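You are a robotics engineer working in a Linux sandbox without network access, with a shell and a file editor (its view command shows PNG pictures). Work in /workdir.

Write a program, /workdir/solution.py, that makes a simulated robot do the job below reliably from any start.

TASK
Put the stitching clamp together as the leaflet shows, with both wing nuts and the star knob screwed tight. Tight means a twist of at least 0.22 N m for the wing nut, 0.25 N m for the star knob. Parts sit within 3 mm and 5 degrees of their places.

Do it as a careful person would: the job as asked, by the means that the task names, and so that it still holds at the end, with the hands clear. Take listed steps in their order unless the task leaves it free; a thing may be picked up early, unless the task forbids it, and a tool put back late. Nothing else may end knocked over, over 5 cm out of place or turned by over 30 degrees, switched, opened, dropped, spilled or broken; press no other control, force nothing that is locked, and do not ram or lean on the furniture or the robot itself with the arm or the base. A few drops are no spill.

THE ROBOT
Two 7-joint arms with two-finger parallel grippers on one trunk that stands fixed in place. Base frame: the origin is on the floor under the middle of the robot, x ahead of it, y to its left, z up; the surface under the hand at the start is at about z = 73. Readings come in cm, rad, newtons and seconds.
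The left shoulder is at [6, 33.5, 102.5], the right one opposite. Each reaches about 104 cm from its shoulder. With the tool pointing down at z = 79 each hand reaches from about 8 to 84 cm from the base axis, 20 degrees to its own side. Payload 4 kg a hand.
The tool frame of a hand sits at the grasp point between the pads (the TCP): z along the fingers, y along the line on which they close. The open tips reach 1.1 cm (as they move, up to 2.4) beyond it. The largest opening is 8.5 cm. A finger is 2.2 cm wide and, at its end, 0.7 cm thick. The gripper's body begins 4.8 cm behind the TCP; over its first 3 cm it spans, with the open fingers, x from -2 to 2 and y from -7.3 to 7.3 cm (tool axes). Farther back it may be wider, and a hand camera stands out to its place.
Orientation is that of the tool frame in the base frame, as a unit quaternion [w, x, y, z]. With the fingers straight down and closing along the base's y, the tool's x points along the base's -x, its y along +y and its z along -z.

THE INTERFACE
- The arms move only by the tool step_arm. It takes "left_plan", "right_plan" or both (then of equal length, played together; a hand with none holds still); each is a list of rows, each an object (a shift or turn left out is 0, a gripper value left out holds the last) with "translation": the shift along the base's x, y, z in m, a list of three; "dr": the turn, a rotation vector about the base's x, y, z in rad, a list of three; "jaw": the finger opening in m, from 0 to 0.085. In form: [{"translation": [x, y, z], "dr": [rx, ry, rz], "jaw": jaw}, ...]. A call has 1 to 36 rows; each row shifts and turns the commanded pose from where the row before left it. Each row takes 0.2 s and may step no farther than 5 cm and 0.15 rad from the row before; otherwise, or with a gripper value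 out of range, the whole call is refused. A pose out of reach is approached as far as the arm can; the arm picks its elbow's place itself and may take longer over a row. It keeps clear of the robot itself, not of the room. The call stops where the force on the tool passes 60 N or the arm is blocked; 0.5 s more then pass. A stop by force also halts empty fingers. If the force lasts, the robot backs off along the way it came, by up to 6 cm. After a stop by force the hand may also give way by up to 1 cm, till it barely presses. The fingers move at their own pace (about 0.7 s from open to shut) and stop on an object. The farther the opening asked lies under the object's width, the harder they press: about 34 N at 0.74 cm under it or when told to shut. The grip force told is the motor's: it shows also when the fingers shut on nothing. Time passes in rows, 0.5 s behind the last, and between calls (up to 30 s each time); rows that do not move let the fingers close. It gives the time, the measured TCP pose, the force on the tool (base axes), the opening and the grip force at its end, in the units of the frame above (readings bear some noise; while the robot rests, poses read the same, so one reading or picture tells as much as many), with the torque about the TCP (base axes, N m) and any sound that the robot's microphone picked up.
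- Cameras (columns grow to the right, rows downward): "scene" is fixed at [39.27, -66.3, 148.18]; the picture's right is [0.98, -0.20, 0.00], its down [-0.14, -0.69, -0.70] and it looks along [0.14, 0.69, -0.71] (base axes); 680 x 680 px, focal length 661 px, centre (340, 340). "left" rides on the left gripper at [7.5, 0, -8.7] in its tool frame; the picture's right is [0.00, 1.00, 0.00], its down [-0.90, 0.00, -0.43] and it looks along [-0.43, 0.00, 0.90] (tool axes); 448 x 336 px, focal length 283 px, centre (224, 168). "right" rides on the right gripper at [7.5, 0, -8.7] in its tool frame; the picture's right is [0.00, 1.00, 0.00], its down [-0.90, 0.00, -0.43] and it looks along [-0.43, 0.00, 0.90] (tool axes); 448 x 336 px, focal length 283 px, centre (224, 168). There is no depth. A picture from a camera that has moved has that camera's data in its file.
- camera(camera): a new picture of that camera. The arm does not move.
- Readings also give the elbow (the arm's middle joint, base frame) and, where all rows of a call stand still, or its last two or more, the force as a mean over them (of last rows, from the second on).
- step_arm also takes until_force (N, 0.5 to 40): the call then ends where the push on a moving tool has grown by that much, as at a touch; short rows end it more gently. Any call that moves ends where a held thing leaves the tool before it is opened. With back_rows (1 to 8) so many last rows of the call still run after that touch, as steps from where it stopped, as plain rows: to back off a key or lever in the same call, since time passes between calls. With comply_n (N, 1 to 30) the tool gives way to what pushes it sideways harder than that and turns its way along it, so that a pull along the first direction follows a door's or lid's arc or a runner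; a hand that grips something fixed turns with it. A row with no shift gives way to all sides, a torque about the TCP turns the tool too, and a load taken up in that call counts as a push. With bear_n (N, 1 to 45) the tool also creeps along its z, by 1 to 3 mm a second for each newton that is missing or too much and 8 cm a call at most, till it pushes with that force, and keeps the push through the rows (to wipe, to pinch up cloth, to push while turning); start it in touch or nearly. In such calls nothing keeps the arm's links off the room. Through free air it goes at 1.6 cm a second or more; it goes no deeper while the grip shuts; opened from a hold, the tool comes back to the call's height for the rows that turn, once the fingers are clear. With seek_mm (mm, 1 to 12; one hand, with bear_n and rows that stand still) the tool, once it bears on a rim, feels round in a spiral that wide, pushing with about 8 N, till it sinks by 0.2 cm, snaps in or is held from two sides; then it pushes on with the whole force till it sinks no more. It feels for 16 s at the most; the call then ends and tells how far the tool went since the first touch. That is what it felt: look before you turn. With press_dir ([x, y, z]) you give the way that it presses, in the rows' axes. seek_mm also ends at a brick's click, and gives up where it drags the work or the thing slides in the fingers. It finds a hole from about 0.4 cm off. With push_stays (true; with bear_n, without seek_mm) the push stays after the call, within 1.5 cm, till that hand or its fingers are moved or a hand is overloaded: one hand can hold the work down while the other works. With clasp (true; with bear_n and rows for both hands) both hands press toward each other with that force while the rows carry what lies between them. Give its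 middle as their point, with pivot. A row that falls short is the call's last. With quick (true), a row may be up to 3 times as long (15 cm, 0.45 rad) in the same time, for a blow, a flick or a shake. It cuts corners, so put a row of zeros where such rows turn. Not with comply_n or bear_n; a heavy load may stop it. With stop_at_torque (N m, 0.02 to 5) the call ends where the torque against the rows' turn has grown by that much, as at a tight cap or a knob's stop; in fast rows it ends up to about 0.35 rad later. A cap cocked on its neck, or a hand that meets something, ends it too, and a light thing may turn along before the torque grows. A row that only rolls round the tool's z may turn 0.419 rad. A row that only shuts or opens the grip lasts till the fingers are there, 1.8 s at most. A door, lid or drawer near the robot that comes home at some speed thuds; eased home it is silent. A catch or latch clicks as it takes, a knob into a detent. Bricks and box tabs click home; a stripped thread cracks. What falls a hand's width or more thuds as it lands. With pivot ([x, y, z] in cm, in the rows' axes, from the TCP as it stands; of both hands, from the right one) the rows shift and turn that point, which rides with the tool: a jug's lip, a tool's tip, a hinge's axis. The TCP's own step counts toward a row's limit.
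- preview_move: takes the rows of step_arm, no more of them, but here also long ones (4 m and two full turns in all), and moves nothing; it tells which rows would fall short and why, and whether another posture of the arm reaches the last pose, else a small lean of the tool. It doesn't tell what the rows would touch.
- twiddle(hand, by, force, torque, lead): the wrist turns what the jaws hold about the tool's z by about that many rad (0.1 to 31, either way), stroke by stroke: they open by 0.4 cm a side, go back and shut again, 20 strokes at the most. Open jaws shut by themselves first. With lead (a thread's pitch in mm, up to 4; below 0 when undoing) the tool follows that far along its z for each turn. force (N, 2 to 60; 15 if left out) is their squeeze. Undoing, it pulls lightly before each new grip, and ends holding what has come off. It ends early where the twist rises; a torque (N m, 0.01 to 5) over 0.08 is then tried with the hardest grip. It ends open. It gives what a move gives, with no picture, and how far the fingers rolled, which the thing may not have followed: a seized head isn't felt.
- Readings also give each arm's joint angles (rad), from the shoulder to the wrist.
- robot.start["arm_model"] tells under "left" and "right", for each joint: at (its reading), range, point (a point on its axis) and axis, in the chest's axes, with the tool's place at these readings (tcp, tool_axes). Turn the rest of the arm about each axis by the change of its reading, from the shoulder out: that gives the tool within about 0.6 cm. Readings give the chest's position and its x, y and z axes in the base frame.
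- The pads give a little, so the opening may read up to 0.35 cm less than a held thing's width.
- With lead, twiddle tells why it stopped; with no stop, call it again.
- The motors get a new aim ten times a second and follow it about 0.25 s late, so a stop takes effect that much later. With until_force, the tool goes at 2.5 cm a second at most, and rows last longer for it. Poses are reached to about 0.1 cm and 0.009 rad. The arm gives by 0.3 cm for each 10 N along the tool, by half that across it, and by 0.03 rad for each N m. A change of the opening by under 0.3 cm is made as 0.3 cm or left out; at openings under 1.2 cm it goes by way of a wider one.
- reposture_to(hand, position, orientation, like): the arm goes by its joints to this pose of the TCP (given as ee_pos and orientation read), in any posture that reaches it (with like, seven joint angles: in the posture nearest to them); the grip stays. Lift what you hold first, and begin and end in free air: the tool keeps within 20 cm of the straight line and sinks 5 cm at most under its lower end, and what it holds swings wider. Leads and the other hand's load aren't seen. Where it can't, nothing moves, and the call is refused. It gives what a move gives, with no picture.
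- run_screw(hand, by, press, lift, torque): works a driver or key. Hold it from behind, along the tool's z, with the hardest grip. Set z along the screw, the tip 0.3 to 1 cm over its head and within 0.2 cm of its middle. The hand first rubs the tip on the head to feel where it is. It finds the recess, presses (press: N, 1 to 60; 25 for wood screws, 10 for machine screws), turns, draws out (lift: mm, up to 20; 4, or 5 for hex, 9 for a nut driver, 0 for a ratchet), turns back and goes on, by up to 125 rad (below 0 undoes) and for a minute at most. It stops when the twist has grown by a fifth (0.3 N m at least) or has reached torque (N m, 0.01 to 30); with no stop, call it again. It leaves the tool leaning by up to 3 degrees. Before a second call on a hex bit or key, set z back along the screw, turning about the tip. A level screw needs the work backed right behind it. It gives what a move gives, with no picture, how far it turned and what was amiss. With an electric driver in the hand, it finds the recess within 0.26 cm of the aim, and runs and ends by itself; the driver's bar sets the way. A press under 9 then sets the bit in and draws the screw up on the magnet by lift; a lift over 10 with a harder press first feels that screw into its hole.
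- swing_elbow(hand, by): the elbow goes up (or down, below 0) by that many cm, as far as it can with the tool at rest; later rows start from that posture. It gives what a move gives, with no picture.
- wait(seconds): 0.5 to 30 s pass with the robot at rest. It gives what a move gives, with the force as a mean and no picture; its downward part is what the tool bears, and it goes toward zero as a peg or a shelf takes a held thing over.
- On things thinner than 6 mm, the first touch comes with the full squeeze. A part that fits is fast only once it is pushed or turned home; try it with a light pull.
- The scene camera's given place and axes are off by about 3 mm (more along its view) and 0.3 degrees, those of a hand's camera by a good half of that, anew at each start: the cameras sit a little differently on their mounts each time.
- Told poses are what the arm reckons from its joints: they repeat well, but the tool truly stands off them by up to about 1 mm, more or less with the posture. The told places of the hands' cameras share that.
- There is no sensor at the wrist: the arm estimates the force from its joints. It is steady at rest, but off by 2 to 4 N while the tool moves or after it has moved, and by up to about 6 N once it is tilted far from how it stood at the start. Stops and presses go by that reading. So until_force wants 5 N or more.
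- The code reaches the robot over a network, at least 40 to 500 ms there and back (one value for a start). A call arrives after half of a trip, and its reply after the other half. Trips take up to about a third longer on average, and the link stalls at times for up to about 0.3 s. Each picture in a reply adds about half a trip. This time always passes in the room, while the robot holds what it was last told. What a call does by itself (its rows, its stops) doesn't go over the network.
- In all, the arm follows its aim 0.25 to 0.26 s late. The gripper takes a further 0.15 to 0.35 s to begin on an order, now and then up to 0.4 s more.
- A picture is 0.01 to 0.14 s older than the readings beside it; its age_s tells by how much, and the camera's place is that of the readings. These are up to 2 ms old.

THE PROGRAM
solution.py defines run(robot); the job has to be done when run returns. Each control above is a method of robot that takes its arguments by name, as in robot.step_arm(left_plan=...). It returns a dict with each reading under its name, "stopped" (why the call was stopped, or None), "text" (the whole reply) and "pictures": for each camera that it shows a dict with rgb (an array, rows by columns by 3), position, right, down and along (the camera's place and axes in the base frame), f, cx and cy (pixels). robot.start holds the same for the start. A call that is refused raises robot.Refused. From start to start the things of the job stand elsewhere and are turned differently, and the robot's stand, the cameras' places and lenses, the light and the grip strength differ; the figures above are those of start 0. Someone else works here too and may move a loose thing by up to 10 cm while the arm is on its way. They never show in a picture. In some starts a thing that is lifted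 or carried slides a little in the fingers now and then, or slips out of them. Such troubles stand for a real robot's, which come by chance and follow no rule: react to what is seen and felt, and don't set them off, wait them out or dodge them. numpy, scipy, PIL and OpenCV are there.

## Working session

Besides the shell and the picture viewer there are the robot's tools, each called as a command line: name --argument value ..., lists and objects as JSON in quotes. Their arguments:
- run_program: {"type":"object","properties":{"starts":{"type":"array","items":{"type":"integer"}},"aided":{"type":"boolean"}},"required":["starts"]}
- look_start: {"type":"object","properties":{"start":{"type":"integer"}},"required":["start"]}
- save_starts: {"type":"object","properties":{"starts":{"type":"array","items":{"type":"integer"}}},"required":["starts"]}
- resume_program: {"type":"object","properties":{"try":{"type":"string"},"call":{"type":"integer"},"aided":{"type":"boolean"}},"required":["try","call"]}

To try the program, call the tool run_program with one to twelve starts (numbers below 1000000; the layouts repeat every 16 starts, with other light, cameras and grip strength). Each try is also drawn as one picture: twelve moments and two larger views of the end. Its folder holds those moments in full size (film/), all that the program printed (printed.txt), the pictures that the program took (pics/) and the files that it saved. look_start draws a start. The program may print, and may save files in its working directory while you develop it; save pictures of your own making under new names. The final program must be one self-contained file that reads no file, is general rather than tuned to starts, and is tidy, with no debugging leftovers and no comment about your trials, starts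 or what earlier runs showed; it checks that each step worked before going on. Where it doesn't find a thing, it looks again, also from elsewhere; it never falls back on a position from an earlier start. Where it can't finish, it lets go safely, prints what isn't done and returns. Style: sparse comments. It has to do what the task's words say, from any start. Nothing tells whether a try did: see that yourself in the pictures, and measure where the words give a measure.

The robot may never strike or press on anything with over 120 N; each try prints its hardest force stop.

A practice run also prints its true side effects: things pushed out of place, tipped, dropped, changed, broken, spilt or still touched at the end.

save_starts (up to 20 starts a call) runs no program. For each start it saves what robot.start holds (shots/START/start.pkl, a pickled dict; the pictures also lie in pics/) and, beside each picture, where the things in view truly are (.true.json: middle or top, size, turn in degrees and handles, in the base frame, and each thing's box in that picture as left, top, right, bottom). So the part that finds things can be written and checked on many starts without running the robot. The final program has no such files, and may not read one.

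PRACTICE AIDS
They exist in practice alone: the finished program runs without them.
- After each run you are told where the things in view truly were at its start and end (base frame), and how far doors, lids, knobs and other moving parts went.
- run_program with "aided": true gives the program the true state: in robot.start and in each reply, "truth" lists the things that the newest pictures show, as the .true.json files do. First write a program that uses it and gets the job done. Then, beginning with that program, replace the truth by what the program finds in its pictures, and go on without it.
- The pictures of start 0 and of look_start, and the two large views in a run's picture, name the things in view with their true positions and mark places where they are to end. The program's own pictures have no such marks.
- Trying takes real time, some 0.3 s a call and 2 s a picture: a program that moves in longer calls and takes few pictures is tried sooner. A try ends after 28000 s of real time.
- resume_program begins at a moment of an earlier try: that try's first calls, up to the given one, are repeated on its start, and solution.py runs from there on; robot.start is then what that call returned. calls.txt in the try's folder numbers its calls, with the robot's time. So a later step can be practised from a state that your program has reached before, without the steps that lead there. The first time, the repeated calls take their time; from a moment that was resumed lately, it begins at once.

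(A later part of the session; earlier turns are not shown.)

```bash
cd /workdir/dev/src; cat h_room.py dev_log.py
```

```text
# ---------------------------------------------------------------- knowing the table and moving over it

class Workplace:
    """Where the board, the leaflet, the clamp and the loose parts are."""

    def __init__(self, robot):
        self.hands = [Hand(robot, name) for name in ("left", "right")]
        self.board = find_board([View(p, told_camera(p)) for p in robot.start["pictures"].values()])[0]
        self.leaflet, self.base, self.holder = None, None, None
        self.things, self.fitted, self.clamp = [], [], BOLTED_JAW

    def add_to_clamp(self, part, seat):
        self.fitted.append((part, seat))
        self.things = [t for t in self.things if norm(t.T[:3, 3] - (self.base @ seat)[:3, 3]) > 2]
        shape = Shape(BOLTED_JAW.shape.step).add(BOLTED_JAW.shape, np.eye(4))
        for one, T in self.fitted:
            shape.add(one.shape, T, 0.3)
        face = DRILLED_JAW.face._replace(height=6.9) if part is DRILLED_JAW else self.clamp.face
        self.clamp = replace(BOLTED_JAW, shape=shape.done(), face=face)

    def bodies(self, without=None):
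        bodies = [body for t in self.things if t is not without for body in t.part.shape.at(t.T)]
        if self.leaflet is not None:
            bodies += [self.leaflet, *BOARD.at(self.board), *(carry(self.board, corners) for corners in FIXTURES)]
        if self.base is not None:
            bodies += self.clamp.shape.at(self.base)
        if self.holder:
            bodies += [carry(self.holder.tool, box_corners(*box)) for box in gripper_boxes(self.holder.opening)]
        return bodies

    def blockers(self, point, without=None):
        return [half_spaces(body) for body in self.bodies(without)
                if body[:, 2].max() > point[2] - 0.6 and norm(point - np.clip(point, body.min(0), body.max(0))) < 7]

    def travel(self, hand, goal, opening=None):
        """Up, across and down, no higher than need be."""
        relief, start = Relief(self.bodies()), hand.aim
        cloud = gripper_cloud(min(math.ceil(max(hand.opening, opening or 0)), WIDEST)) * [1, 1, 1, 0] + [0, 0, 0, 1]
        if hand.load:
            cloud = np.vstack([cloud, cloud_of(hand.load.part, hand.load.held)])

        def clear(T):
            return (24.8 < hand.posture(T).span < 72.8 and relief.gap(T, cloud, 2) > 0
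                    and carry(T, cloud[:, :3])[:, 2].min() > BOARD_TOP + 4)

        homeward = pose(hand.shoulder + 42 * unit((start[:3, 3] - hand.shoulder) * [1, 1, 0]) - 8 * Z, start[:3, :3])
        for via, rise in itertools.product(((), (homeward,)), (0, 1.5, 3, 5, 7, 10, 14, 19, 25)):
            height = min(start[2, 3], goal[2, 3]) + rise
            stops = [raised_to(T, height) for T in (start, *via, goal)]
            if all(clear(T) for T in hand.path(stops, 2.0) if T[2, 3] > height - 0.01):
                return hand.go(*stops, goal, opening=opening)
        raise Trouble(f"the {hand.name} arm has no clear way")

    def park(self, hand):
        if not hand.parked:
            self.travel(hand, hand.upright_at((28, 52 * hand.side, 98), -1.5 * hand.side), WIDEST)
            hand.settle_elbow()
            hand.parked = True

    def use(self, hand):
        for other in self.hands:
            if other is not hand and other is not self.holder:
                self.park(other)

    def viewpoints(self, hand, point, height, relief, blockers):
        outward = unit((point - hand.shoulder) * [1, 1, 0])
        for (out, up), roll in itertools.product(((0, 0), (-4, 0), (4, 0), (-8, 0), (0, 5), (8, 5), (-13, 2)), np.arange(-6, 7) * 0.4):
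            T = hand.upright_at(point + outward * out + Z * (height + up), roll)
            camera = T @ hand.mount
            x, y, z = carry(inverse(camera), point)
            if abs(x) < 0.5 * z and -0.42 * z < y < 0.25 * z and not hidden_by(blockers, point[None], camera[:3, 3])[0]:
                cost = hand.strain(T) + relief.tightness(T, gripper_cloud(WIDEST)) + 0.1 * (abs(out) + up) + 0.4 * hand.parked
                if cost < NEVER:
                    yield cost + 0.05 * abs(roll - hand.roll), roll, T, camera[:3, 3]

    def look_round(self, point, height=10.5, count=3, hands=None, without=None):
        """Close views of a point from several sides."""
        relief, blockers, plans = Relief(self.bodies()), self.blockers(point, without), []
        for hand in hands or self.hands:
            options, chosen, total = list(self.viewpoints(hand, point, height, relief, blockers)), [], 0
            while options and len(chosen) < count:
                costs = [cost - 0.35 * min([11] + [norm(eye - c[3]) for c in chosen]) for cost, _, _, eye in options]
                total += min(costs)
                chosen.append(options[int(np.argmin(costs))])
            if chosen:
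                plans.append((total, hand, sorted(chosen, key=lambda c: c[1], reverse=hand.roll > 0)))
        for _, hand, chosen in sorted(plans, key=lambda plan: plan[0]):
            self.use(hand)
            views = [self.look_from(hand, T) for _, _, T, _ in chosen]
            if any(views):
                return [view for view in views if view]
        raise Trouble("no camera can be brought near")

    def look_from(self, hand, T):
        try:
            self.travel(hand, T, None if hand.load else WIDEST)
        except Trouble as trouble:
            log("  no look:", trouble)  #DEV
            if not hand.load:
                return None
            raise
        return hand.look()

    def overview(self, ahead):
        """Pictures of the whole board with the cameras looking straight down."""
        views = []
        x, y = (46, 0) if self.board is None else self.board[:2, 3]
        for hand in self.hands:
            self.use(hand)
            R = oriented(X * -hand.side * 0.4445, hand.side * PI / 2)
            for forward, out, z in ((-3, 35, 104), (4, 21, 104), (-3, 7, 104), (-3, 18, 118)):
                T = pose(np.array([x + forward + ahead, y + hand.side * out, z]) - R @ MOUNT[:3, 3], R)
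                if hand.strain(T) < NEVER and Relief(self.bodies()).gap(T, gripper_cloud(WIDEST), 3) > 0:
                    views.append(self.look_from(hand, T))
        return [view for view in views if view]

    def missing(self):
        """The parts that are neither on the clamp nor known on the table."""
        needed = [part for part, _ in STEPS[len(self.fitted):]]
        return [part for part in dict.fromkeys(needed) if needed.count(part) > sum(t.part is part for t in self.things)]

    def survey(self, ahead=0.0):
        """Finds the board, the leaflet, the clamp and the loose parts anew."""
        views = self.overview(ahead)
        board, share = find_board(views) if views else (None, 0)
        if share < 0.4:
            raise Trouble("the board isn't found")
        self.board, self.things = board, []
        base = find_large(self.clamp, views, board, [])
        log("SURVEY board", P(board), round(share, 2), "base", base.T is not None and P(base.T), round(base.share, 2))  #DEV
        covers = self.clamp.shape.at(base.T) if base.share > 0.5 else []
        for part in (DRILLED_JAW, SPACER, SHIM, PAD):
            if part in self.missing():
                found = find_large(part, views, board, covers)
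                log("  ", part.name, found.T is not None and P(found.T), round(found.share, 2))  #DEV
                if found.share > 0.55:
                    self.things.append(Thing(part, found.T))
                    covers += part.shape.at(found.T)
        leaflet = find_leaflet(views, board, covers + BOARD.at(board))
        log("   leaflet", None if leaflet is None else carry(inverse(board), leaflet)[[0, 4], :2].round(1).tolist())  #DEV
        self.leaflet = leaflet_at(board @ flat_pose(0, 17.5, -BOARD_THICKNESS, 0), 110) if leaflet is None else leaflet
        if base.share < 0.5:
            raise Trouble("the bolted jaw isn't found")
        self.base = flat_pose(*base.T[:3, 3], yaw_of(base.T))
        self.find_small(views, *spots(views, board, covers + [self.leaflet] + [carry(board, f) for f in FIXTURES[:5]]))

    def find_small(self, views, fine, dark):
        """Takes the parts that the overview shows plainly, then looks closely at the other spots."""
        def taken(place, apart):
            return any(norm((t.middle() - place)[:2]) < apart for t in self.things if not t.part.face)

        places = {part: dark if part is KNOB else fine for part in self.missing() if not part.face}
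        found = [(recognise(part, views, place, self.board), part) for part in places for place in places[part]]
        for (T, share, _), part in sorted(found, key=lambda one: -one[0].evidence):
            if share > 0.66 and part in self.missing() and not taken(T[:3, 3], 2.2):
                self.things.append(Thing(part, T))
                log("  ", part.name, P(T), round(share, 2))  #DEV
        for spots_of_a_kind in (dark[:3], fine):
            tried = []
            for place in spots_of_a_kind:
                parts = [part for part in self.missing() if places.get(part) is fine] if spots_of_a_kind is fine else [KNOB]
                on_fixture = any(norm((carry(self.board, f.mean(0)) - place)[:2]) < 1.2 for f in FIXTURES) and WASHER not in parts
                if (set(parts) & set(self.missing()) and len(tried) < 6 and not on_fixture and not taken(place, 3.0)
                        and all(norm(place - other) > 2.5 for other in tried)):
                    tried.append(place)
                    self.examine(place, parts)

    def examine(self, place, parts):
        try:
            views = self.look_round(place + 0.5 * Z)
        except Trouble:
            return
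        how = {"span": 1.5, "blockers": self.blockers(place)}
        found = [(recognise(part, views, place, self.board, **how), part) for part in parts]
        if max(one.share for one, _ in found) < 0.66:
            found = [(identify(part, views, [pose(place)], self.board, **how), part) for part in parts]
        log("   examine", place.round(1), [(p.name, f.T is not None and P(f.T), round(f.share, 2), round(f.evidence, 1)) for f, p in found])  #DEV
        best, part = max(found, key=lambda one: one[0].share + 0.01 * one[0].evidence)
        if best.share > 0.53:
            self.things.append(Thing(part, best.T))

    def inspect(self, thing):
        """Finds a loose part's exact pose from close by; gives the views."""
        part, middle = thing.part, thing.middle()
        views = self.look_round(middle, 10 + 0.2 * np.ptp(part.shape.hull[:, 0]), without=thing)
        blockers = self.blockers(middle, thing)
        T, share = fit(part.shape, thing.T, views, LEVEL if tilt_of(thing.T) < 0.03 else LEANING, blockers=blockers)
        log("  inspect", part.name, P(T), round(share, 2))  #DEV
        if share < 0.68:
            other = identify(part, views, [pose(middle, T[:3, :3])], self.board, span=2.0, blockers=blockers)
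            T, share = other[:2] if other.share > share else (T, share)
            log("  identify", part.name, P(T), round(share, 2))  #DEV
        if share < 0.53:
            raise Trouble(f"the {part.name} isn't where it was")
        thing.T = levelled(part, T)
        return views

    def refit_base(self, views):
        shape, spread = self.clamp.shape, (0.3, 0.3, 0.2, 0.002, 0.002, 0.02)
        base, share = fit(shape, self.base, views, spread)
        if share < 0.7:
            guesses = [self.base @ flat_pose(x, y, 0, yaw) for x, y, yaw in itertools.product((-1, 0, 1), (-0.7, 0, 0.7), (-0.04, 0, 0.04))]
            base, share = best_fit(shape, guesses, views, spread)
        log("  base", P(base), round(share, 2))  #DEV
        if share < 0.5:
            raise Trouble("the bolted jaw isn't where it was")
        self.base = flat_pose(*base[:3, 3], yaw_of(base))


import pickle, time
np.set_printoptions(precision=3, suppress=True, linewidth=220, legacy="1.25")
LOG = open("log.txt", "w")
KEPT = []
T0 = time.time()
def log(*a):
    print(*a, file=LOG, flush=True)
def P(T):
    return f"[{T[0,3]:.2f} {T[1,3]:.2f} {T[2,3]:.2f} y{math.degrees(yaw_of(T)):.1f} t{math.degrees(tilt_of(T)):.1f}]"
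def log_move(h, rows, options):
    r = h.reply; n = h.name; p = h.posture(h.tool)
    extra = {k: v for k, v in r.items() if not k.startswith(("left", "right", "chest", "stopped")) and k not in ("text", "pictures", "truth", "clock", "stopped")}
    log(f"      {r['clock']:.1f} {n[0]} n{len(rows)} {h.tool[:3,3].round(2)} e{(h.tool[:3,3]-h.aim[:3,3]).round(2)} roll {h.roll:.2f}/{p.yaw-p.middle:.2f} q6 {r[n+'_joint angles'][5]:.2f}/{p.bend:.2f} ez{r[n+'_elbow'][2]:.0f} w{h.opening} {r[n+'_finger_force']} F{np.round(r[n+'_force'],1)} Tz{h.torque}", options or "", (h.stopped or "")[:75], extra or "")
def keep(view, h=None):
    d = dict(rgb=view.rgb, f=view.f, hand=h.name if h else None, camera=view.camera, tool=getattr(view, "tool", None), opening=h.opening if h else None, held=h.load.held if h.load else None, part=h.load.part.name if h.load else None)
    view.number = len(KEPT); KEPT.append(0)
    with open("views.pkl", "ab") as f:
        pickle.dump(d, f)
    log(f"      view {view.number}")
```

```bash
cd /workdir/dev/src; cat i_job.py
```

```text
# ---------------------------------------------------------------- the job

TIGHT, TWIST_GUARD = 0.42, 0.45


def entry_height(part, seat):
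    """How far above its seat a part first meets the pins or bolts."""
    return (PINS_TOP if part is PAD else BOLT_TOP) - seat[2, 3]


class Job(Workplace):
    def first_in_reach(self, ways, part, end_of):
        for _, hand, start, grasp, end in ways[:8]:
            self.use(hand)
            tools = (start @ grasp.T, end_of(end) @ settled(grasp))
            if hand.reaches(*(T for tool in tools for T in (shifted(tool, Z * 7), tool, shifted(tool, Z * 7)))):
                log("  way", part.name, round(_, 1), hand.name, "pitch", grasp.pitch, grasp.grip, grasp.opening, P(end_of(end)))  #DEV
                return hand, start, grasp, end
        return None

    def fetch(self, thing, seat):
        """Takes a part so that it can go on its seat, if need be after putting it down elsewhere."""
        part = thing.part
        for _ in range(5):
            views = self.inspect(thing)
            planner = Planner(self.hands, part, Relief(self.bodies(thing)), self.base @ seat)
            way = self.first_in_reach(planner.direct_ways(thing.T), part, lambda yaw: planner.seat @ flat_pose(0, 0, 0, yaw))
            if way:
                hand, thing.T, grasp, yaw = way
                self.pick(hand, thing, grasp, views)
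                return hand, seat @ flat_pose(0, 0, 0, yaw)
            way = self.first_in_reach(planner.relay_ways(thing), part, lambda T: T)
            if not way:
                break
            hand, thing.T, grasp, place = way
            self.pick(hand, thing, grasp, views)
            self.put_down(hand, place)
            thing = self.things[-1] = replace(self.things[-1], relays=thing.relays + 1)
        raise Trouble(f"the {part.name} can't be taken")

    def pick(self, hand, thing, grasp, views):
        part, grip = thing.part, grasp.grip
        back = pose(-Z * (2.5 + finger_reach(grip.width) - carry(inverse(grasp.T), part.shape.hull * [abs(grasp.pitch) < 0.1 or not part.face, 1, 1])[:, 2].min()))
        self.travel(hand, thing.T @ grasp.T @ back, grasp.opening)
        last, blockers = hand.look(), self.blockers(thing.middle(), thing)
        spread = np.multiply(LEVEL if tilt_of(thing.T) < 0.03 else LEANING, (1, 1, 1, 1, 1, part.period > 0))
        thing.T, _ = fit(part.shape, thing.T, [*views, last], spread, (3, 2, 1.5), blockers)
        share, length = agreement(part.shape, thing.T, [last], blockers)
        log("  last look", P(thing.T), round(share, 2), round(length))  #DEV
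        if share < 0.35 and length > 12:
            raise Trouble(f"the {part.name} has been moved")
        goal = thing.T @ grasp.T
        hand.go(goal @ back @ pose(2 * Z))
        if not hand.move(goal, pace=1, until_force=10) and norm(hand.tool[:3, 3] - goal[:3, 3]) > 0.35:
            raise Trouble(f"the fingers met something beside the {part.name}")
        hand.grip(0)
        if abs(hand.opening - grip.width) > 0.25:
            raise Trouble(f"the fingers didn't close on the {part.name}")
        held = inverse(hand.tool) @ thing.T @ flat_pose(0, 0, 0, grip.skew)
        hand.load = Load(part, shifted(held, -Y * held[1, 3]), hand.opening)
        self.things.remove(thing)
        hand.go(shifted(hand.aim, Z), pace=0.5)

    def let_go(self, hand, rise=6.0):
        hand.load = None
        hand.grip(hand.opening + 1.2)
        hand.shift(Z * rise)

    def put_down(self, hand, place):
        part, held, _ = hand.load
        goal = place @ inverse(held)
        self.travel(hand, shifted(goal, Z * 1.5))
        hand.move(shifted(goal, Z * -0.5), pace=0.25, until_force=5)
        if hand.tool[2, 3] > goal[2, 3] + 1:
            raise Trouble(f"the {part.name} can't be put down there")
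        hand.shift(Z * 0.1)
        self.let_go(hand)
        self.things.append(Thing(part, flat_pose(*place[:3, 3], yaw_of(place)) if tilt_of(place) < 0.52 else place))

    def in_hand(self, hand, view):
        """Where the part sits between the fingers, which it may have slid in."""
        part, held, _ = hand.load
        how = {"axes": view.tool[:3, :3], "reaches": (3, 2, 1.5)}
        T, share = fit(part.shape, view.tool @ held, [view], (0.05, 0.02, 0.01, 0.005, 0.005, 0.03), **how)
        pads = Z * (finger_reach(hand.opening) - 1)
        guesses = [view.tool @ shifted(turned(held, pads, Y * pitch), (x, 0, z))
                   for x, z, pitch in itertools.product((-0.6, -0.3, 0, 0.3, 0.6), (0, 0.3, 0.6), (-0.12, 0, 0.12))]
        slid, better = best_fit(part.shape, guesses, [view], (0.2, 0.02, 0.15, 0.005, 0.04, 0.03), **how)
        log("  held", P(inverse(held) @ inverse(view.tool) @ T), round(share, 2), "slid", P(inverse(held) @ inverse(view.tool) @ slid), round(better, 2))  #DEV
        return inverse(view.tool) @ (slid if better > share + 0.1 else T)

    def sight(self, hand, seat):
        """Looks past the held part at the clamp from two sides; gives the tool's pose with the part on its seat."""
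        part, held, _ = hand.load
        goal, relief, views, seen = self.base @ seat @ inverse(held), Relief(self.bodies()), [], []
        hover = shifted(goal, Z * (max(entry_height(part, seat), 2) + 1.5 - part.shape.hull[:, 2].min()))
        aside, ahead = (7, 1) if part.face and part is not PAD else (4, -2.5)
        nearer = math.copysign(1, (hand.aim - hover)[:3, 3] @ hover[:3, 1])
        for sign in (nearer, -nearer):
            options = [shifted(hover, (hover[:3, 1] * sign * aside * share + hover[:3, 0] * ahead) * [1, 1, 0]) for share in (1, 0.6, 0.2)]
            for T in [*options, hover]:
                if T is hover or hand.strain(T) + relief.tightness(T, gripper_cloud(round(hand.opening))) < 3:
                    views.append(self.look_from(hand, T))
                    seen.append(self.in_hand(hand, views[-1]))
                    break
        gone = (seen[0] - seen[1])[:3, 3]
        held = shifted(seen[1], gone / 2) if norm(gone) < 0.1 else seen[1]
        hand.load = hand.load._replace(held=held)
        for view in views:
            view.fingers = view.fingers + [half_spaces(body) for body in part.shape.at(view.tool @ held)]
        self.refit_base(views)
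        return self.base @ seat @ inverse(held)

    def feel_in(self, hand, entry, enough):
        """Lowers the part onto the pins or bolts, rubbing it round in widening circles till it sinks."""
        hand.shift(Z * (entry - 0.55 - hand.tool[2, 3]), pace=0.12, until_force=5)
        touch, at = hand.tool[2, 3], np.zeros(3)
        log("  touch depth", round(entry - touch, 2))  #DEV
        if entry - touch > enough:
            return True
        for radius in (0.12, 0.18, 0.24, 0.3):
            ring = at_height(circle(radius, 10), -0.2)
            hand.play([(step, STILL[1]) for step in np.diff([at, *ring], axis=0)])
            at = ring[-1]
            log("  circle", radius, "sank", round(touch - hand.tool[2, 3], 2))  #DEV
            if touch - hand.tool[2, 3] > 0.11:
                hand.shift((hand.tool - hand.aim)[:3, 3] * [1, 1, 0])
                return True
        return False

    def put_on(self, hand, seat):
        part = hand.load.part
        entry = entry_height(part, seat)
        for _ in range(3):
            goal = self.sight(hand, seat)
            hover = shifted(goal, Z * (entry + 1.3 - part.shape.hull[:, 2].min()))
            self.travel(hand, hover)
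            hand.home_in(shifted(goal, Z * (entry + 0.3)), hand.load.held[:3, 3])
            if self.feel_in(hand, goal[2, 3] + entry, 0.13 if part.threaded else 0.2):
                if part.threaded:
                    self.start_thread(hand)
                elif hand.tool[2, 3] > goal[2, 3] + 0.1:
                    hand.move(pose([*hand.aim[:2, 3], goal[2, 3] - 0.3], hand.aim[:3, :3]), pace=0.4, until_force=10)
                log("  left to go", round(hand.tool[2, 3] - goal[2, 3], 2))  #DEV
                if part.threaded or hand.tool[2, 3] < goal[2, 3] + 0.25 - min(part.grips[0].tips, 0):
                    return self.let_go(hand, entry + 4.5)
            hand.go(raised_to(hand.aim, hover[2, 3]), pace=1.5)
        raise Trouble(f"the {part.name} doesn't go on")

    def start_thread(self, hand):
        hand.shift(Z * -0.15)
        axis = (hand.aim @ hand.load.held)[:3, 3]
        poses = [shifted(turned(hand.aim, axis, -Z * a), -Z * a * THREAD_PITCH / (2 * PI)) for a in np.linspace(0, Planner.SCREW_START, 29)]
        hand.play(steps_between(poses), stop_at_torque=TWIST_GUARD)

    def find_on_seat(self, part, seat, views):
        """The part's pose on its pins or bolt, in the bolted jaw's frame; None if it isn't there."""
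        heights = np.append(np.arange(0, entry_height(part, seat), 0.4 if part.threaded else 1), entry_height(part, seat))
        yaws = np.arange(0, part.period, 0.26) if part.threaded else (0,)
        blockers = [half_spaces(body) for body in self.clamp.shape.at(self.base)]
        guesses = [self.base @ seat @ flat_pose(0, 0, z, yaw) for z in heights for yaw in yaws]
        spread = (0.1, 0.1, 0.2, 0.01, 0.01, 0.2 if part.threaded else 0.03)
        T, share = best_fit(part.shape, guesses, views, spread, reaches=(4, 2.5, 1.5), blockers=blockers)
        T = inverse(self.base) @ T
        log("  on seat", part.name, P(inverse(seat) @ T), round(share, 2))  #DEV
        return T if share > 0.5 and T[2, 3] > seat[2, 3] - 0.25 else None

    def look_at_seat(self, part, seat, hands=None):
        views = self.look_round(carry(self.base @ seat, Z * part.shape.hull[:, 2].max()), 9, 2, hands)
        self.refit_base(views)
        return self.find_on_seat(part, seat, views)

    def hold_clamp(self, seat):
        """One hand grips an end of the clamp; gives the other hand, which is to turn the nut or knob."""
        relief, ways = Relief(self.bodies()), []
        for (holder, turner), (end, x, z), lean in itertools.product((self.hands, self.hands[::-1]), ((1, 13.5, 6.6), (-1, -12, 7)), (0.7, 0.5)):
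            hold = self.base @ pose((x, 0, z), oriented(Y * end * lean, PI * (end < 0)))
            sweep = [turner.upright_at(carry(self.base @ seat, 3 * Z), roll) for roll in (-1.6, -0.8, 0, 0.8, 1.6)]
            cost = max(turner.strain(T) + relief.tightness(shifted(T, Z), gripper_cloud(5)) for T in sweep)
            crossed = (hold[1, 3] - sweep[0][1, 3]) * holder.side < 0
            if abs(x - seat[0, 3]) > 15:
                ways.append((cost + holder.strain(hold) + relief.tightness(hold, gripper_cloud(7)) - lean + 10 * crossed, holder, turner, hold))
        for cost, holder, turner, hold in sorted(ways, key=lambda way: way[0]):
            log("  hold", holder.name, round(cost, 1))  #DEV
            if cost < NEVER:
                self.use(holder)
                if holder.reaches(shifted(hold, 6 * Z), hold):
                    self.travel(holder, shifted(hold, 6 * Z), 7.0)
                    holder.move(hold, pace=1, until_force=10)
                    holder.grip(0)
                    if abs(holder.opening - 5) > 0.3:
                        raise Trouble("the clamp isn't gripped")
                    self.holder = holder
                    return turner
        raise Trouble("the clamp can't be held")

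    def screw_home(self, hand, part, T, seat):
        """Turns the nut or knob by half turns, and gently once it bears. True if it ends tight."""
        grip, wide = part.grips[0], 2 * part.shape.hull[:, 0].max() + 0.85
        above = grip.tips + 0.25 + finger_reach(grip.width)
        point, lowest = carry(self.base, [seat[0, 3], 0, T[2, 3] + above]), self.base[2, 3] + seat[2, 3] + above
        end = hand.posture(pose(point, DOWN)).middle - PI / 2
        start = pose(point, oriented(np.zeros(3), end + PI - (end + PI - yaw_of(self.base @ T)) % part.period))

        def roll(angle, sink=0.0):
            count = math.ceil(abs(angle) / 0.41)
            return [(-Z * sink / count, hand.aim[:3, 2] * angle / count)] * count

        self.travel(hand, shifted(start, 3 * Z), wide)
        hand.home_in(shifted(start, 2.5 * Z))
        if not hand.shift(-2.5 * Z, pace=1, until_force=10) and hand.tool[2, 3] > point[2] + 0.3:
            raise Trouble(f"the fingers met the {part.name}")
        hand.grip(0)
        to_go, press, twists = (T[2, 3] - seat[2, 3]) / THREAD_PITCH * 2 * PI + 6 * PI, 0.12, None
        while to_go > 0:
            if hand.posture(hand.aim).yaw < end + 0.06:
                hand.play([(*STILL, wide)] + roll(-PI) + [(*STILL, 0)])
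            if not grip.width - 0.4 < hand.opening < wide - 0.3:
                raise Trouble(f"the {part.name} isn't gripped")
            angle = min(hand.posture(hand.aim).yaw - end, PI if twists is None else 0.13)
            sink = np.clip(hand.aim[2, 3] - lowest, 0, angle * THREAD_PITCH / (2 * PI) + press)
            to_go, press = to_go - angle, 0
            if twists is None:
                through = hand.play(roll(angle, sink), stop_at_torque=TWIST_GUARD)
                if through and hand.torque - np.median([0, *hand.idle_torques]) < 0.25:
                    hand.idle_torques.append(hand.torque)
                else:
                    twists = []
                continue
            hand.play(roll(angle) + [STILL])
            twists.append(hand.torque - np.median([0, *hand.idle_torques]))
            log("  twist", round(twists[-1], 2), round(np.mean(twists[-4:]), 2), hand.opening)  #DEV
            if len(twists) > 3 and np.mean(twists[-4:]) > TIGHT:
                return True
            if len(twists) > 5 and np.mean(twists[-6:]) < 0.05:
                twists = None
        return False

    def tighten(self, part, seat):
        """Gives the nut's or knob's pose once it is tight on its washer."""
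        hand, tight = self.hold_clamp(seat), False
        for _ in range(4):
            T = self.look_at_seat(part, seat, [hand])
            if T is None:
                raise Trouble(f"the {part.name} isn't on its bolt")
            if tight and T[2, 3] < seat[2, 3] + 0.25:
                self.free_hands()
                return T
            tight = self.screw_home(hand, part, T, seat)
            self.let_go(hand)
        raise Trouble(f"the {part.name} doesn't come tight")

    def free_hands(self):
        """Puts down what is held, lets go of the clamp and takes both hands away."""
        for hand in sorted(self.hands, key=lambda h: h is self.holder):
            if hand.load:
                self.unload(hand)
            elif not hand.parked and hand.opening < WIDEST - 0.5:
                self.let_go(hand)
            if hand is self.holder:
                self.holder = None
            self.park(hand)

    def unload(self, hand):
        part, held, width = hand.load
        planner = Planner(self.hands, part, Relief(self.bodies()), self.base)
        grasp = Grasp(inverse(held), part.grips[0]._replace(width=round(width, 1), spare=1), 0, round(width + 1.5), 0)
        pitch = math.atan2(held[0, 2], -held[2, 2])
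        ways = sorted(planner.set_downs(hand, grasp, float(np.clip(pitch, -0.75, 0.75))), key=lambda way: way[0])
        for _, place in ways[:30:10]:
            try:
                return self.put_down(hand, place)
            except Trouble:
                if not hand.load:
                    return None
        hand.shift(-15 * Z, pace=0.5, until_force=5)
        return self.let_go(hand)

    def carry_out(self, part, seat, attempt):
        T = None
        if attempt and self.base is not None:
            self.free_hands()
            with contextlib.suppress(Trouble):
                T = self.look_at_seat(part, seat)
        if T is None:
            if attempt or part in self.missing():
                self.survey((0, 0, 7, -7, 4, 0)[attempt])
            things = [thing for thing in self.things if thing.part is part]
        else:
            self.things.append(Thing(part, self.base @ T))
            things = [] if part.threaded or sits_on(seat, T, part) else self.things[-1:]
        if T is None or things:
            if not things:
                raise Trouble(f"the {part.name} isn't found")
            hand, turned_seat = self.fetch(things[attempt // 2 % len(things)], seat)
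            self.put_on(hand, turned_seat)
            if not part.threaded and not sits_on(seat, self.look_at_seat(part, seat), part):
                raise Trouble(f"the {part.name} doesn't sit on its place")
        self.add_to_clamp(part, self.tighten(part, seat) if part.threaded else seat)


def sits_on(seat, T, part):
    if T is None:
        return False
    off = inverse(seat) @ T
    return norm(off[:3, 3]) < 0.28 and tilt_of(off) < 0.08 and (not part.period or abs(yaw_of(off)) < 0.08)


def run(robot):
    job = Job(robot)
    for part, seat in STEPS:
        for attempt in range(6):
            try:
                log("STEP", part.name, attempt)  #DEV
                job.carry_out(part, seat, attempt)
                break
            except (Trouble, robot.Refused) as trouble:
                print(f"{part.name}: {trouble}")
                log("TROUBLE", trouble)  #DEV
        else:
            print("Not done:", ", ".join(part.name for part, _ in STEPS[len(job.fitted):]))
            break
    with contextlib.suppress(Trouble):
        job.free_hands()
    log("END", len(job.fitted), "real", round(time.time() - T0))  #DEV
```

```bash
cd /workdir/dev; cat lib.py; ls ../shots | head -30; cat ../shots/4/pics/*scene.true.json | head -c 2500; ls ../runs/009_start16 ../runs/008_start4
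```

```text
"""offline helpers"""
import glob,pickle,sys,types
for _f in sorted(glob.glob('/workdir/dev/src/[a-z]_*.py')): exec(compile(open(_f).read(),_f,'exec'))
sys.path.insert(0,'/workdir/dev')
from util import grid
np.set_printoptions(precision=3,suppress=True,linewidth=200)
PARTS={p.name:p for p in (BOLTED_JAW,DRILLED_JAW,PAD,SPACER,SHIM,SPRING,WASHER,NUT,KNOB)}
SHAPES={k:p.shape for k,p in PARTS.items()}
def log(*a): print(*a)
def keep(*v): pass
def P(T):
    return f"[{T[0,3]:.2f} {T[1,3]:.2f} {T[2,3]:.2f} y{math.degrees(yaw_of(T)):.1f} t{math.degrees(tilt_of(T)):.1f}]"
def load_raw(run):
    out=[]
    with open(glob.glob(f'/workdir/runs/{run}*/views.pkl')[0],'rb') as f:
        while True:
            try: out.append(pickle.load(f))
            except EOFError: break
    return out
def as_view(d):
    H,W=d['rgb'].shape[:2]
    v=View(dict(rgb=d['rgb'],f=d['f'],cx=W/2,cy=H/2),d['camera'],[carry(d['tool'],box_corners(*b)) for b in gripper_boxes(d['opening'])[:9]+[-0.1,0.1,-0.05,0.05,0,0.05]]); v.tool=d['tool']; v.opening=d['opening']; v.hand=d['hand']
    return v
def overlay(v,items,scale=3,box=None,gamma=0.75,blockers=()):
    im=cv2.resize((255*(v.rgb/255.)**gamma).astype('u1'),None,fx=scale,fy=scale,interpolation=cv2.INTER_CUBIC)
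    allp=[]
    for k,(sh,T) in enumerate(items):
        sh=SHAPES[sh] if isinstance(sh,str) else sh
        uv=(v.outline(sh,T,blockers)[1]+.5)*scale-.5
        for u in uv:
            cv2.circle(im,(int(u[0]+.5),int(u[1]+.5)),0 if scale<3 else 1,[(255,0,0),(255,0,255),(0,255,255),(255,255,0)][k%4],-1)
        allp.append(uv)
    if box:
        c=allp[0].mean(0) if len(allp[0]) else np.array(im.shape[1::-1])/2
        x=int(np.clip(c[0]-box/2,0,im.shape[1]-box)); y=int(np.clip(c[1]-box/2,0,im.shape[0]-box)); im=im[y:y+box,x:x+box]
    return im
TRUE={'bolted clamp jaw':'bolted jaw','drilled clamp jaw':'drilled jaw','jaw pad':'jaw pad','spacer block':'spacer','leather shim':'shim','clamp spring':'spring','clamp washer':'washer','wing nut':'wing nut','star knob':'star knob','stitching clamp work board':'board','stitching clamp leaflet':'leaflet'}
def survey_set(n):
    folder=glob.glob(f'/workdir/runs/0[01][09]_start{n}')[0]
    meta=pickle.load(open(folder+'/meta.pkl','rb'))
    V=[as_view(d) for d in load_raw(folder.split('/')[-1]+'/../'+folder.split('/')[-1][:-0 or None])] if False else []
    with open(folder+'/views.pkl','rb') as f:
        while True:
            try: V.append(as_view(pickle.load(f)))
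            except EOFError: break
    things={}
    for t in meta['things']: things.setdefault(TRUE[t['name']],[]).append(t)
    return V,meta['tags'],things,meta
0
1
10
11
12
13
14
15
2
3
4
5
6
7
8
9
{"time_s": 0.0, "things": [{"name": "bolted clamp jaw", "centre": [51.4, 6.3, 78.6], "size": [34.5, 5.0, 8.2], "yaw": -91.0, "tilt": 0, "foot_top_z": [74.5, 82.6], "box": [320, 281, 495, 406]}, {"name": "spacer block", "centre": [59.9, 34.2, 76.0], "size": [12.5, 5.0, 3.0], "yaw": -76.0, "tilt": 0, "foot_top_z": [74.5, 77.5], "box": [288, 226, 355, 270]}, {"name": "leather shim", "centre": [47.3, 33.1, 75.5], "size": [12.5, 5.0, 0.4], "yaw": -91.0, "tilt": 0, "foot_top_z": [75.3, 75.7], "box": [247, 261, 309, 305]}, {"name": "jaw pad", "centre": [38.3, 33.3, 75.5], "size": [5.0, 4.3, 0.4], "yaw": -91.0, "tilt": 0, "foot_top_z": [75.3, 75.7], "box": [222, 292, 257, 318]}, {"name": "clamp spring", "centre": [33.4, -22.8, 76.2], "size": [1.4, 1.3, 3.4], "yaw": -3.0, "tilt": 0, "foot_top_z": [74.5, 77.9], "box": [474, 513, 489, 535]}, {"name": "drilled clamp jaw", "centre": [40.4, 6.8, 77.0], "size": [31.0, 5.0, 3.4], "yaw": -91.0, "tilt": 0, "foot_top_z": [75.2, 78.7], "box": [278, 309, 440, 445]}, {"name": "clamp washer", "centre": [37.5, -15.2, 75.4], "size": [2.4, 2.3, 0.2], "yaw": -91.0, "tilt": 0, "foot_top_z": [75.3, 75.5], "box": [444, 465, 461, 480]}, {"name": "clamp washer", "centre": [37.4, -20.7, 75.4], "size": [2.4, 2.3, 0.2], "yaw": -91.0, "tilt": 0, "foot_top_z": [75.3, 75.5], "box": [475, 490, 493, 506]}, {"name": "wing nut", "centre": [43.1, -25.5, 75.5], "size": [3.8, 1.5, 2.0], "yaw": -18.0, "tilt": 0, "foot_top_z": [74.5, 76.5]}, {"name": "wing nut", "centre": [32.3, -8.3, 75.5], "size": [3.8, 1.5, 2.0], "yaw": -146.0, "tilt": 0, "foot_top_z": [74.5, 76.5],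 "box": [386, 451, 397, 477]}, {"name": "star knob", "centre": [59.3, -5.7, 75.7], "size": [4.5, 4.0, 2.4], "yaw": 109.0, "tilt": 0, "foot_top_z": [74.5, 76.9], "box": [474, 341, 502, 365]}, {"name": "stitching clamp leaflet", "centre": [77.9, -1.8, 86.3], "size": [42.0, 19.3, 26.5], "yaw": -91.0, "tilt": 0, "foot_top_z": [73.0, 99.5], "box": [407, 120, 680, 383]}, {"name": "stitching clamp work board", "centre": [47.3, 5.6, 74.9], "size": [70.0, 30.0, 3.9], "yaw": -91.0, "tilt": 0, "foot_top_z": [73.0, 76.9], "box": [192, 248, 570, 576]}]}../runs/008_start4:
calls.txt
film
film.png
log.txt
pics
printed.txt
solution.py
views.pkl

../runs/009_start16:
calls.txt
film
film.png
log.txt
meta.pkl
pics
printed.txt
solution.py
views.pkl
```

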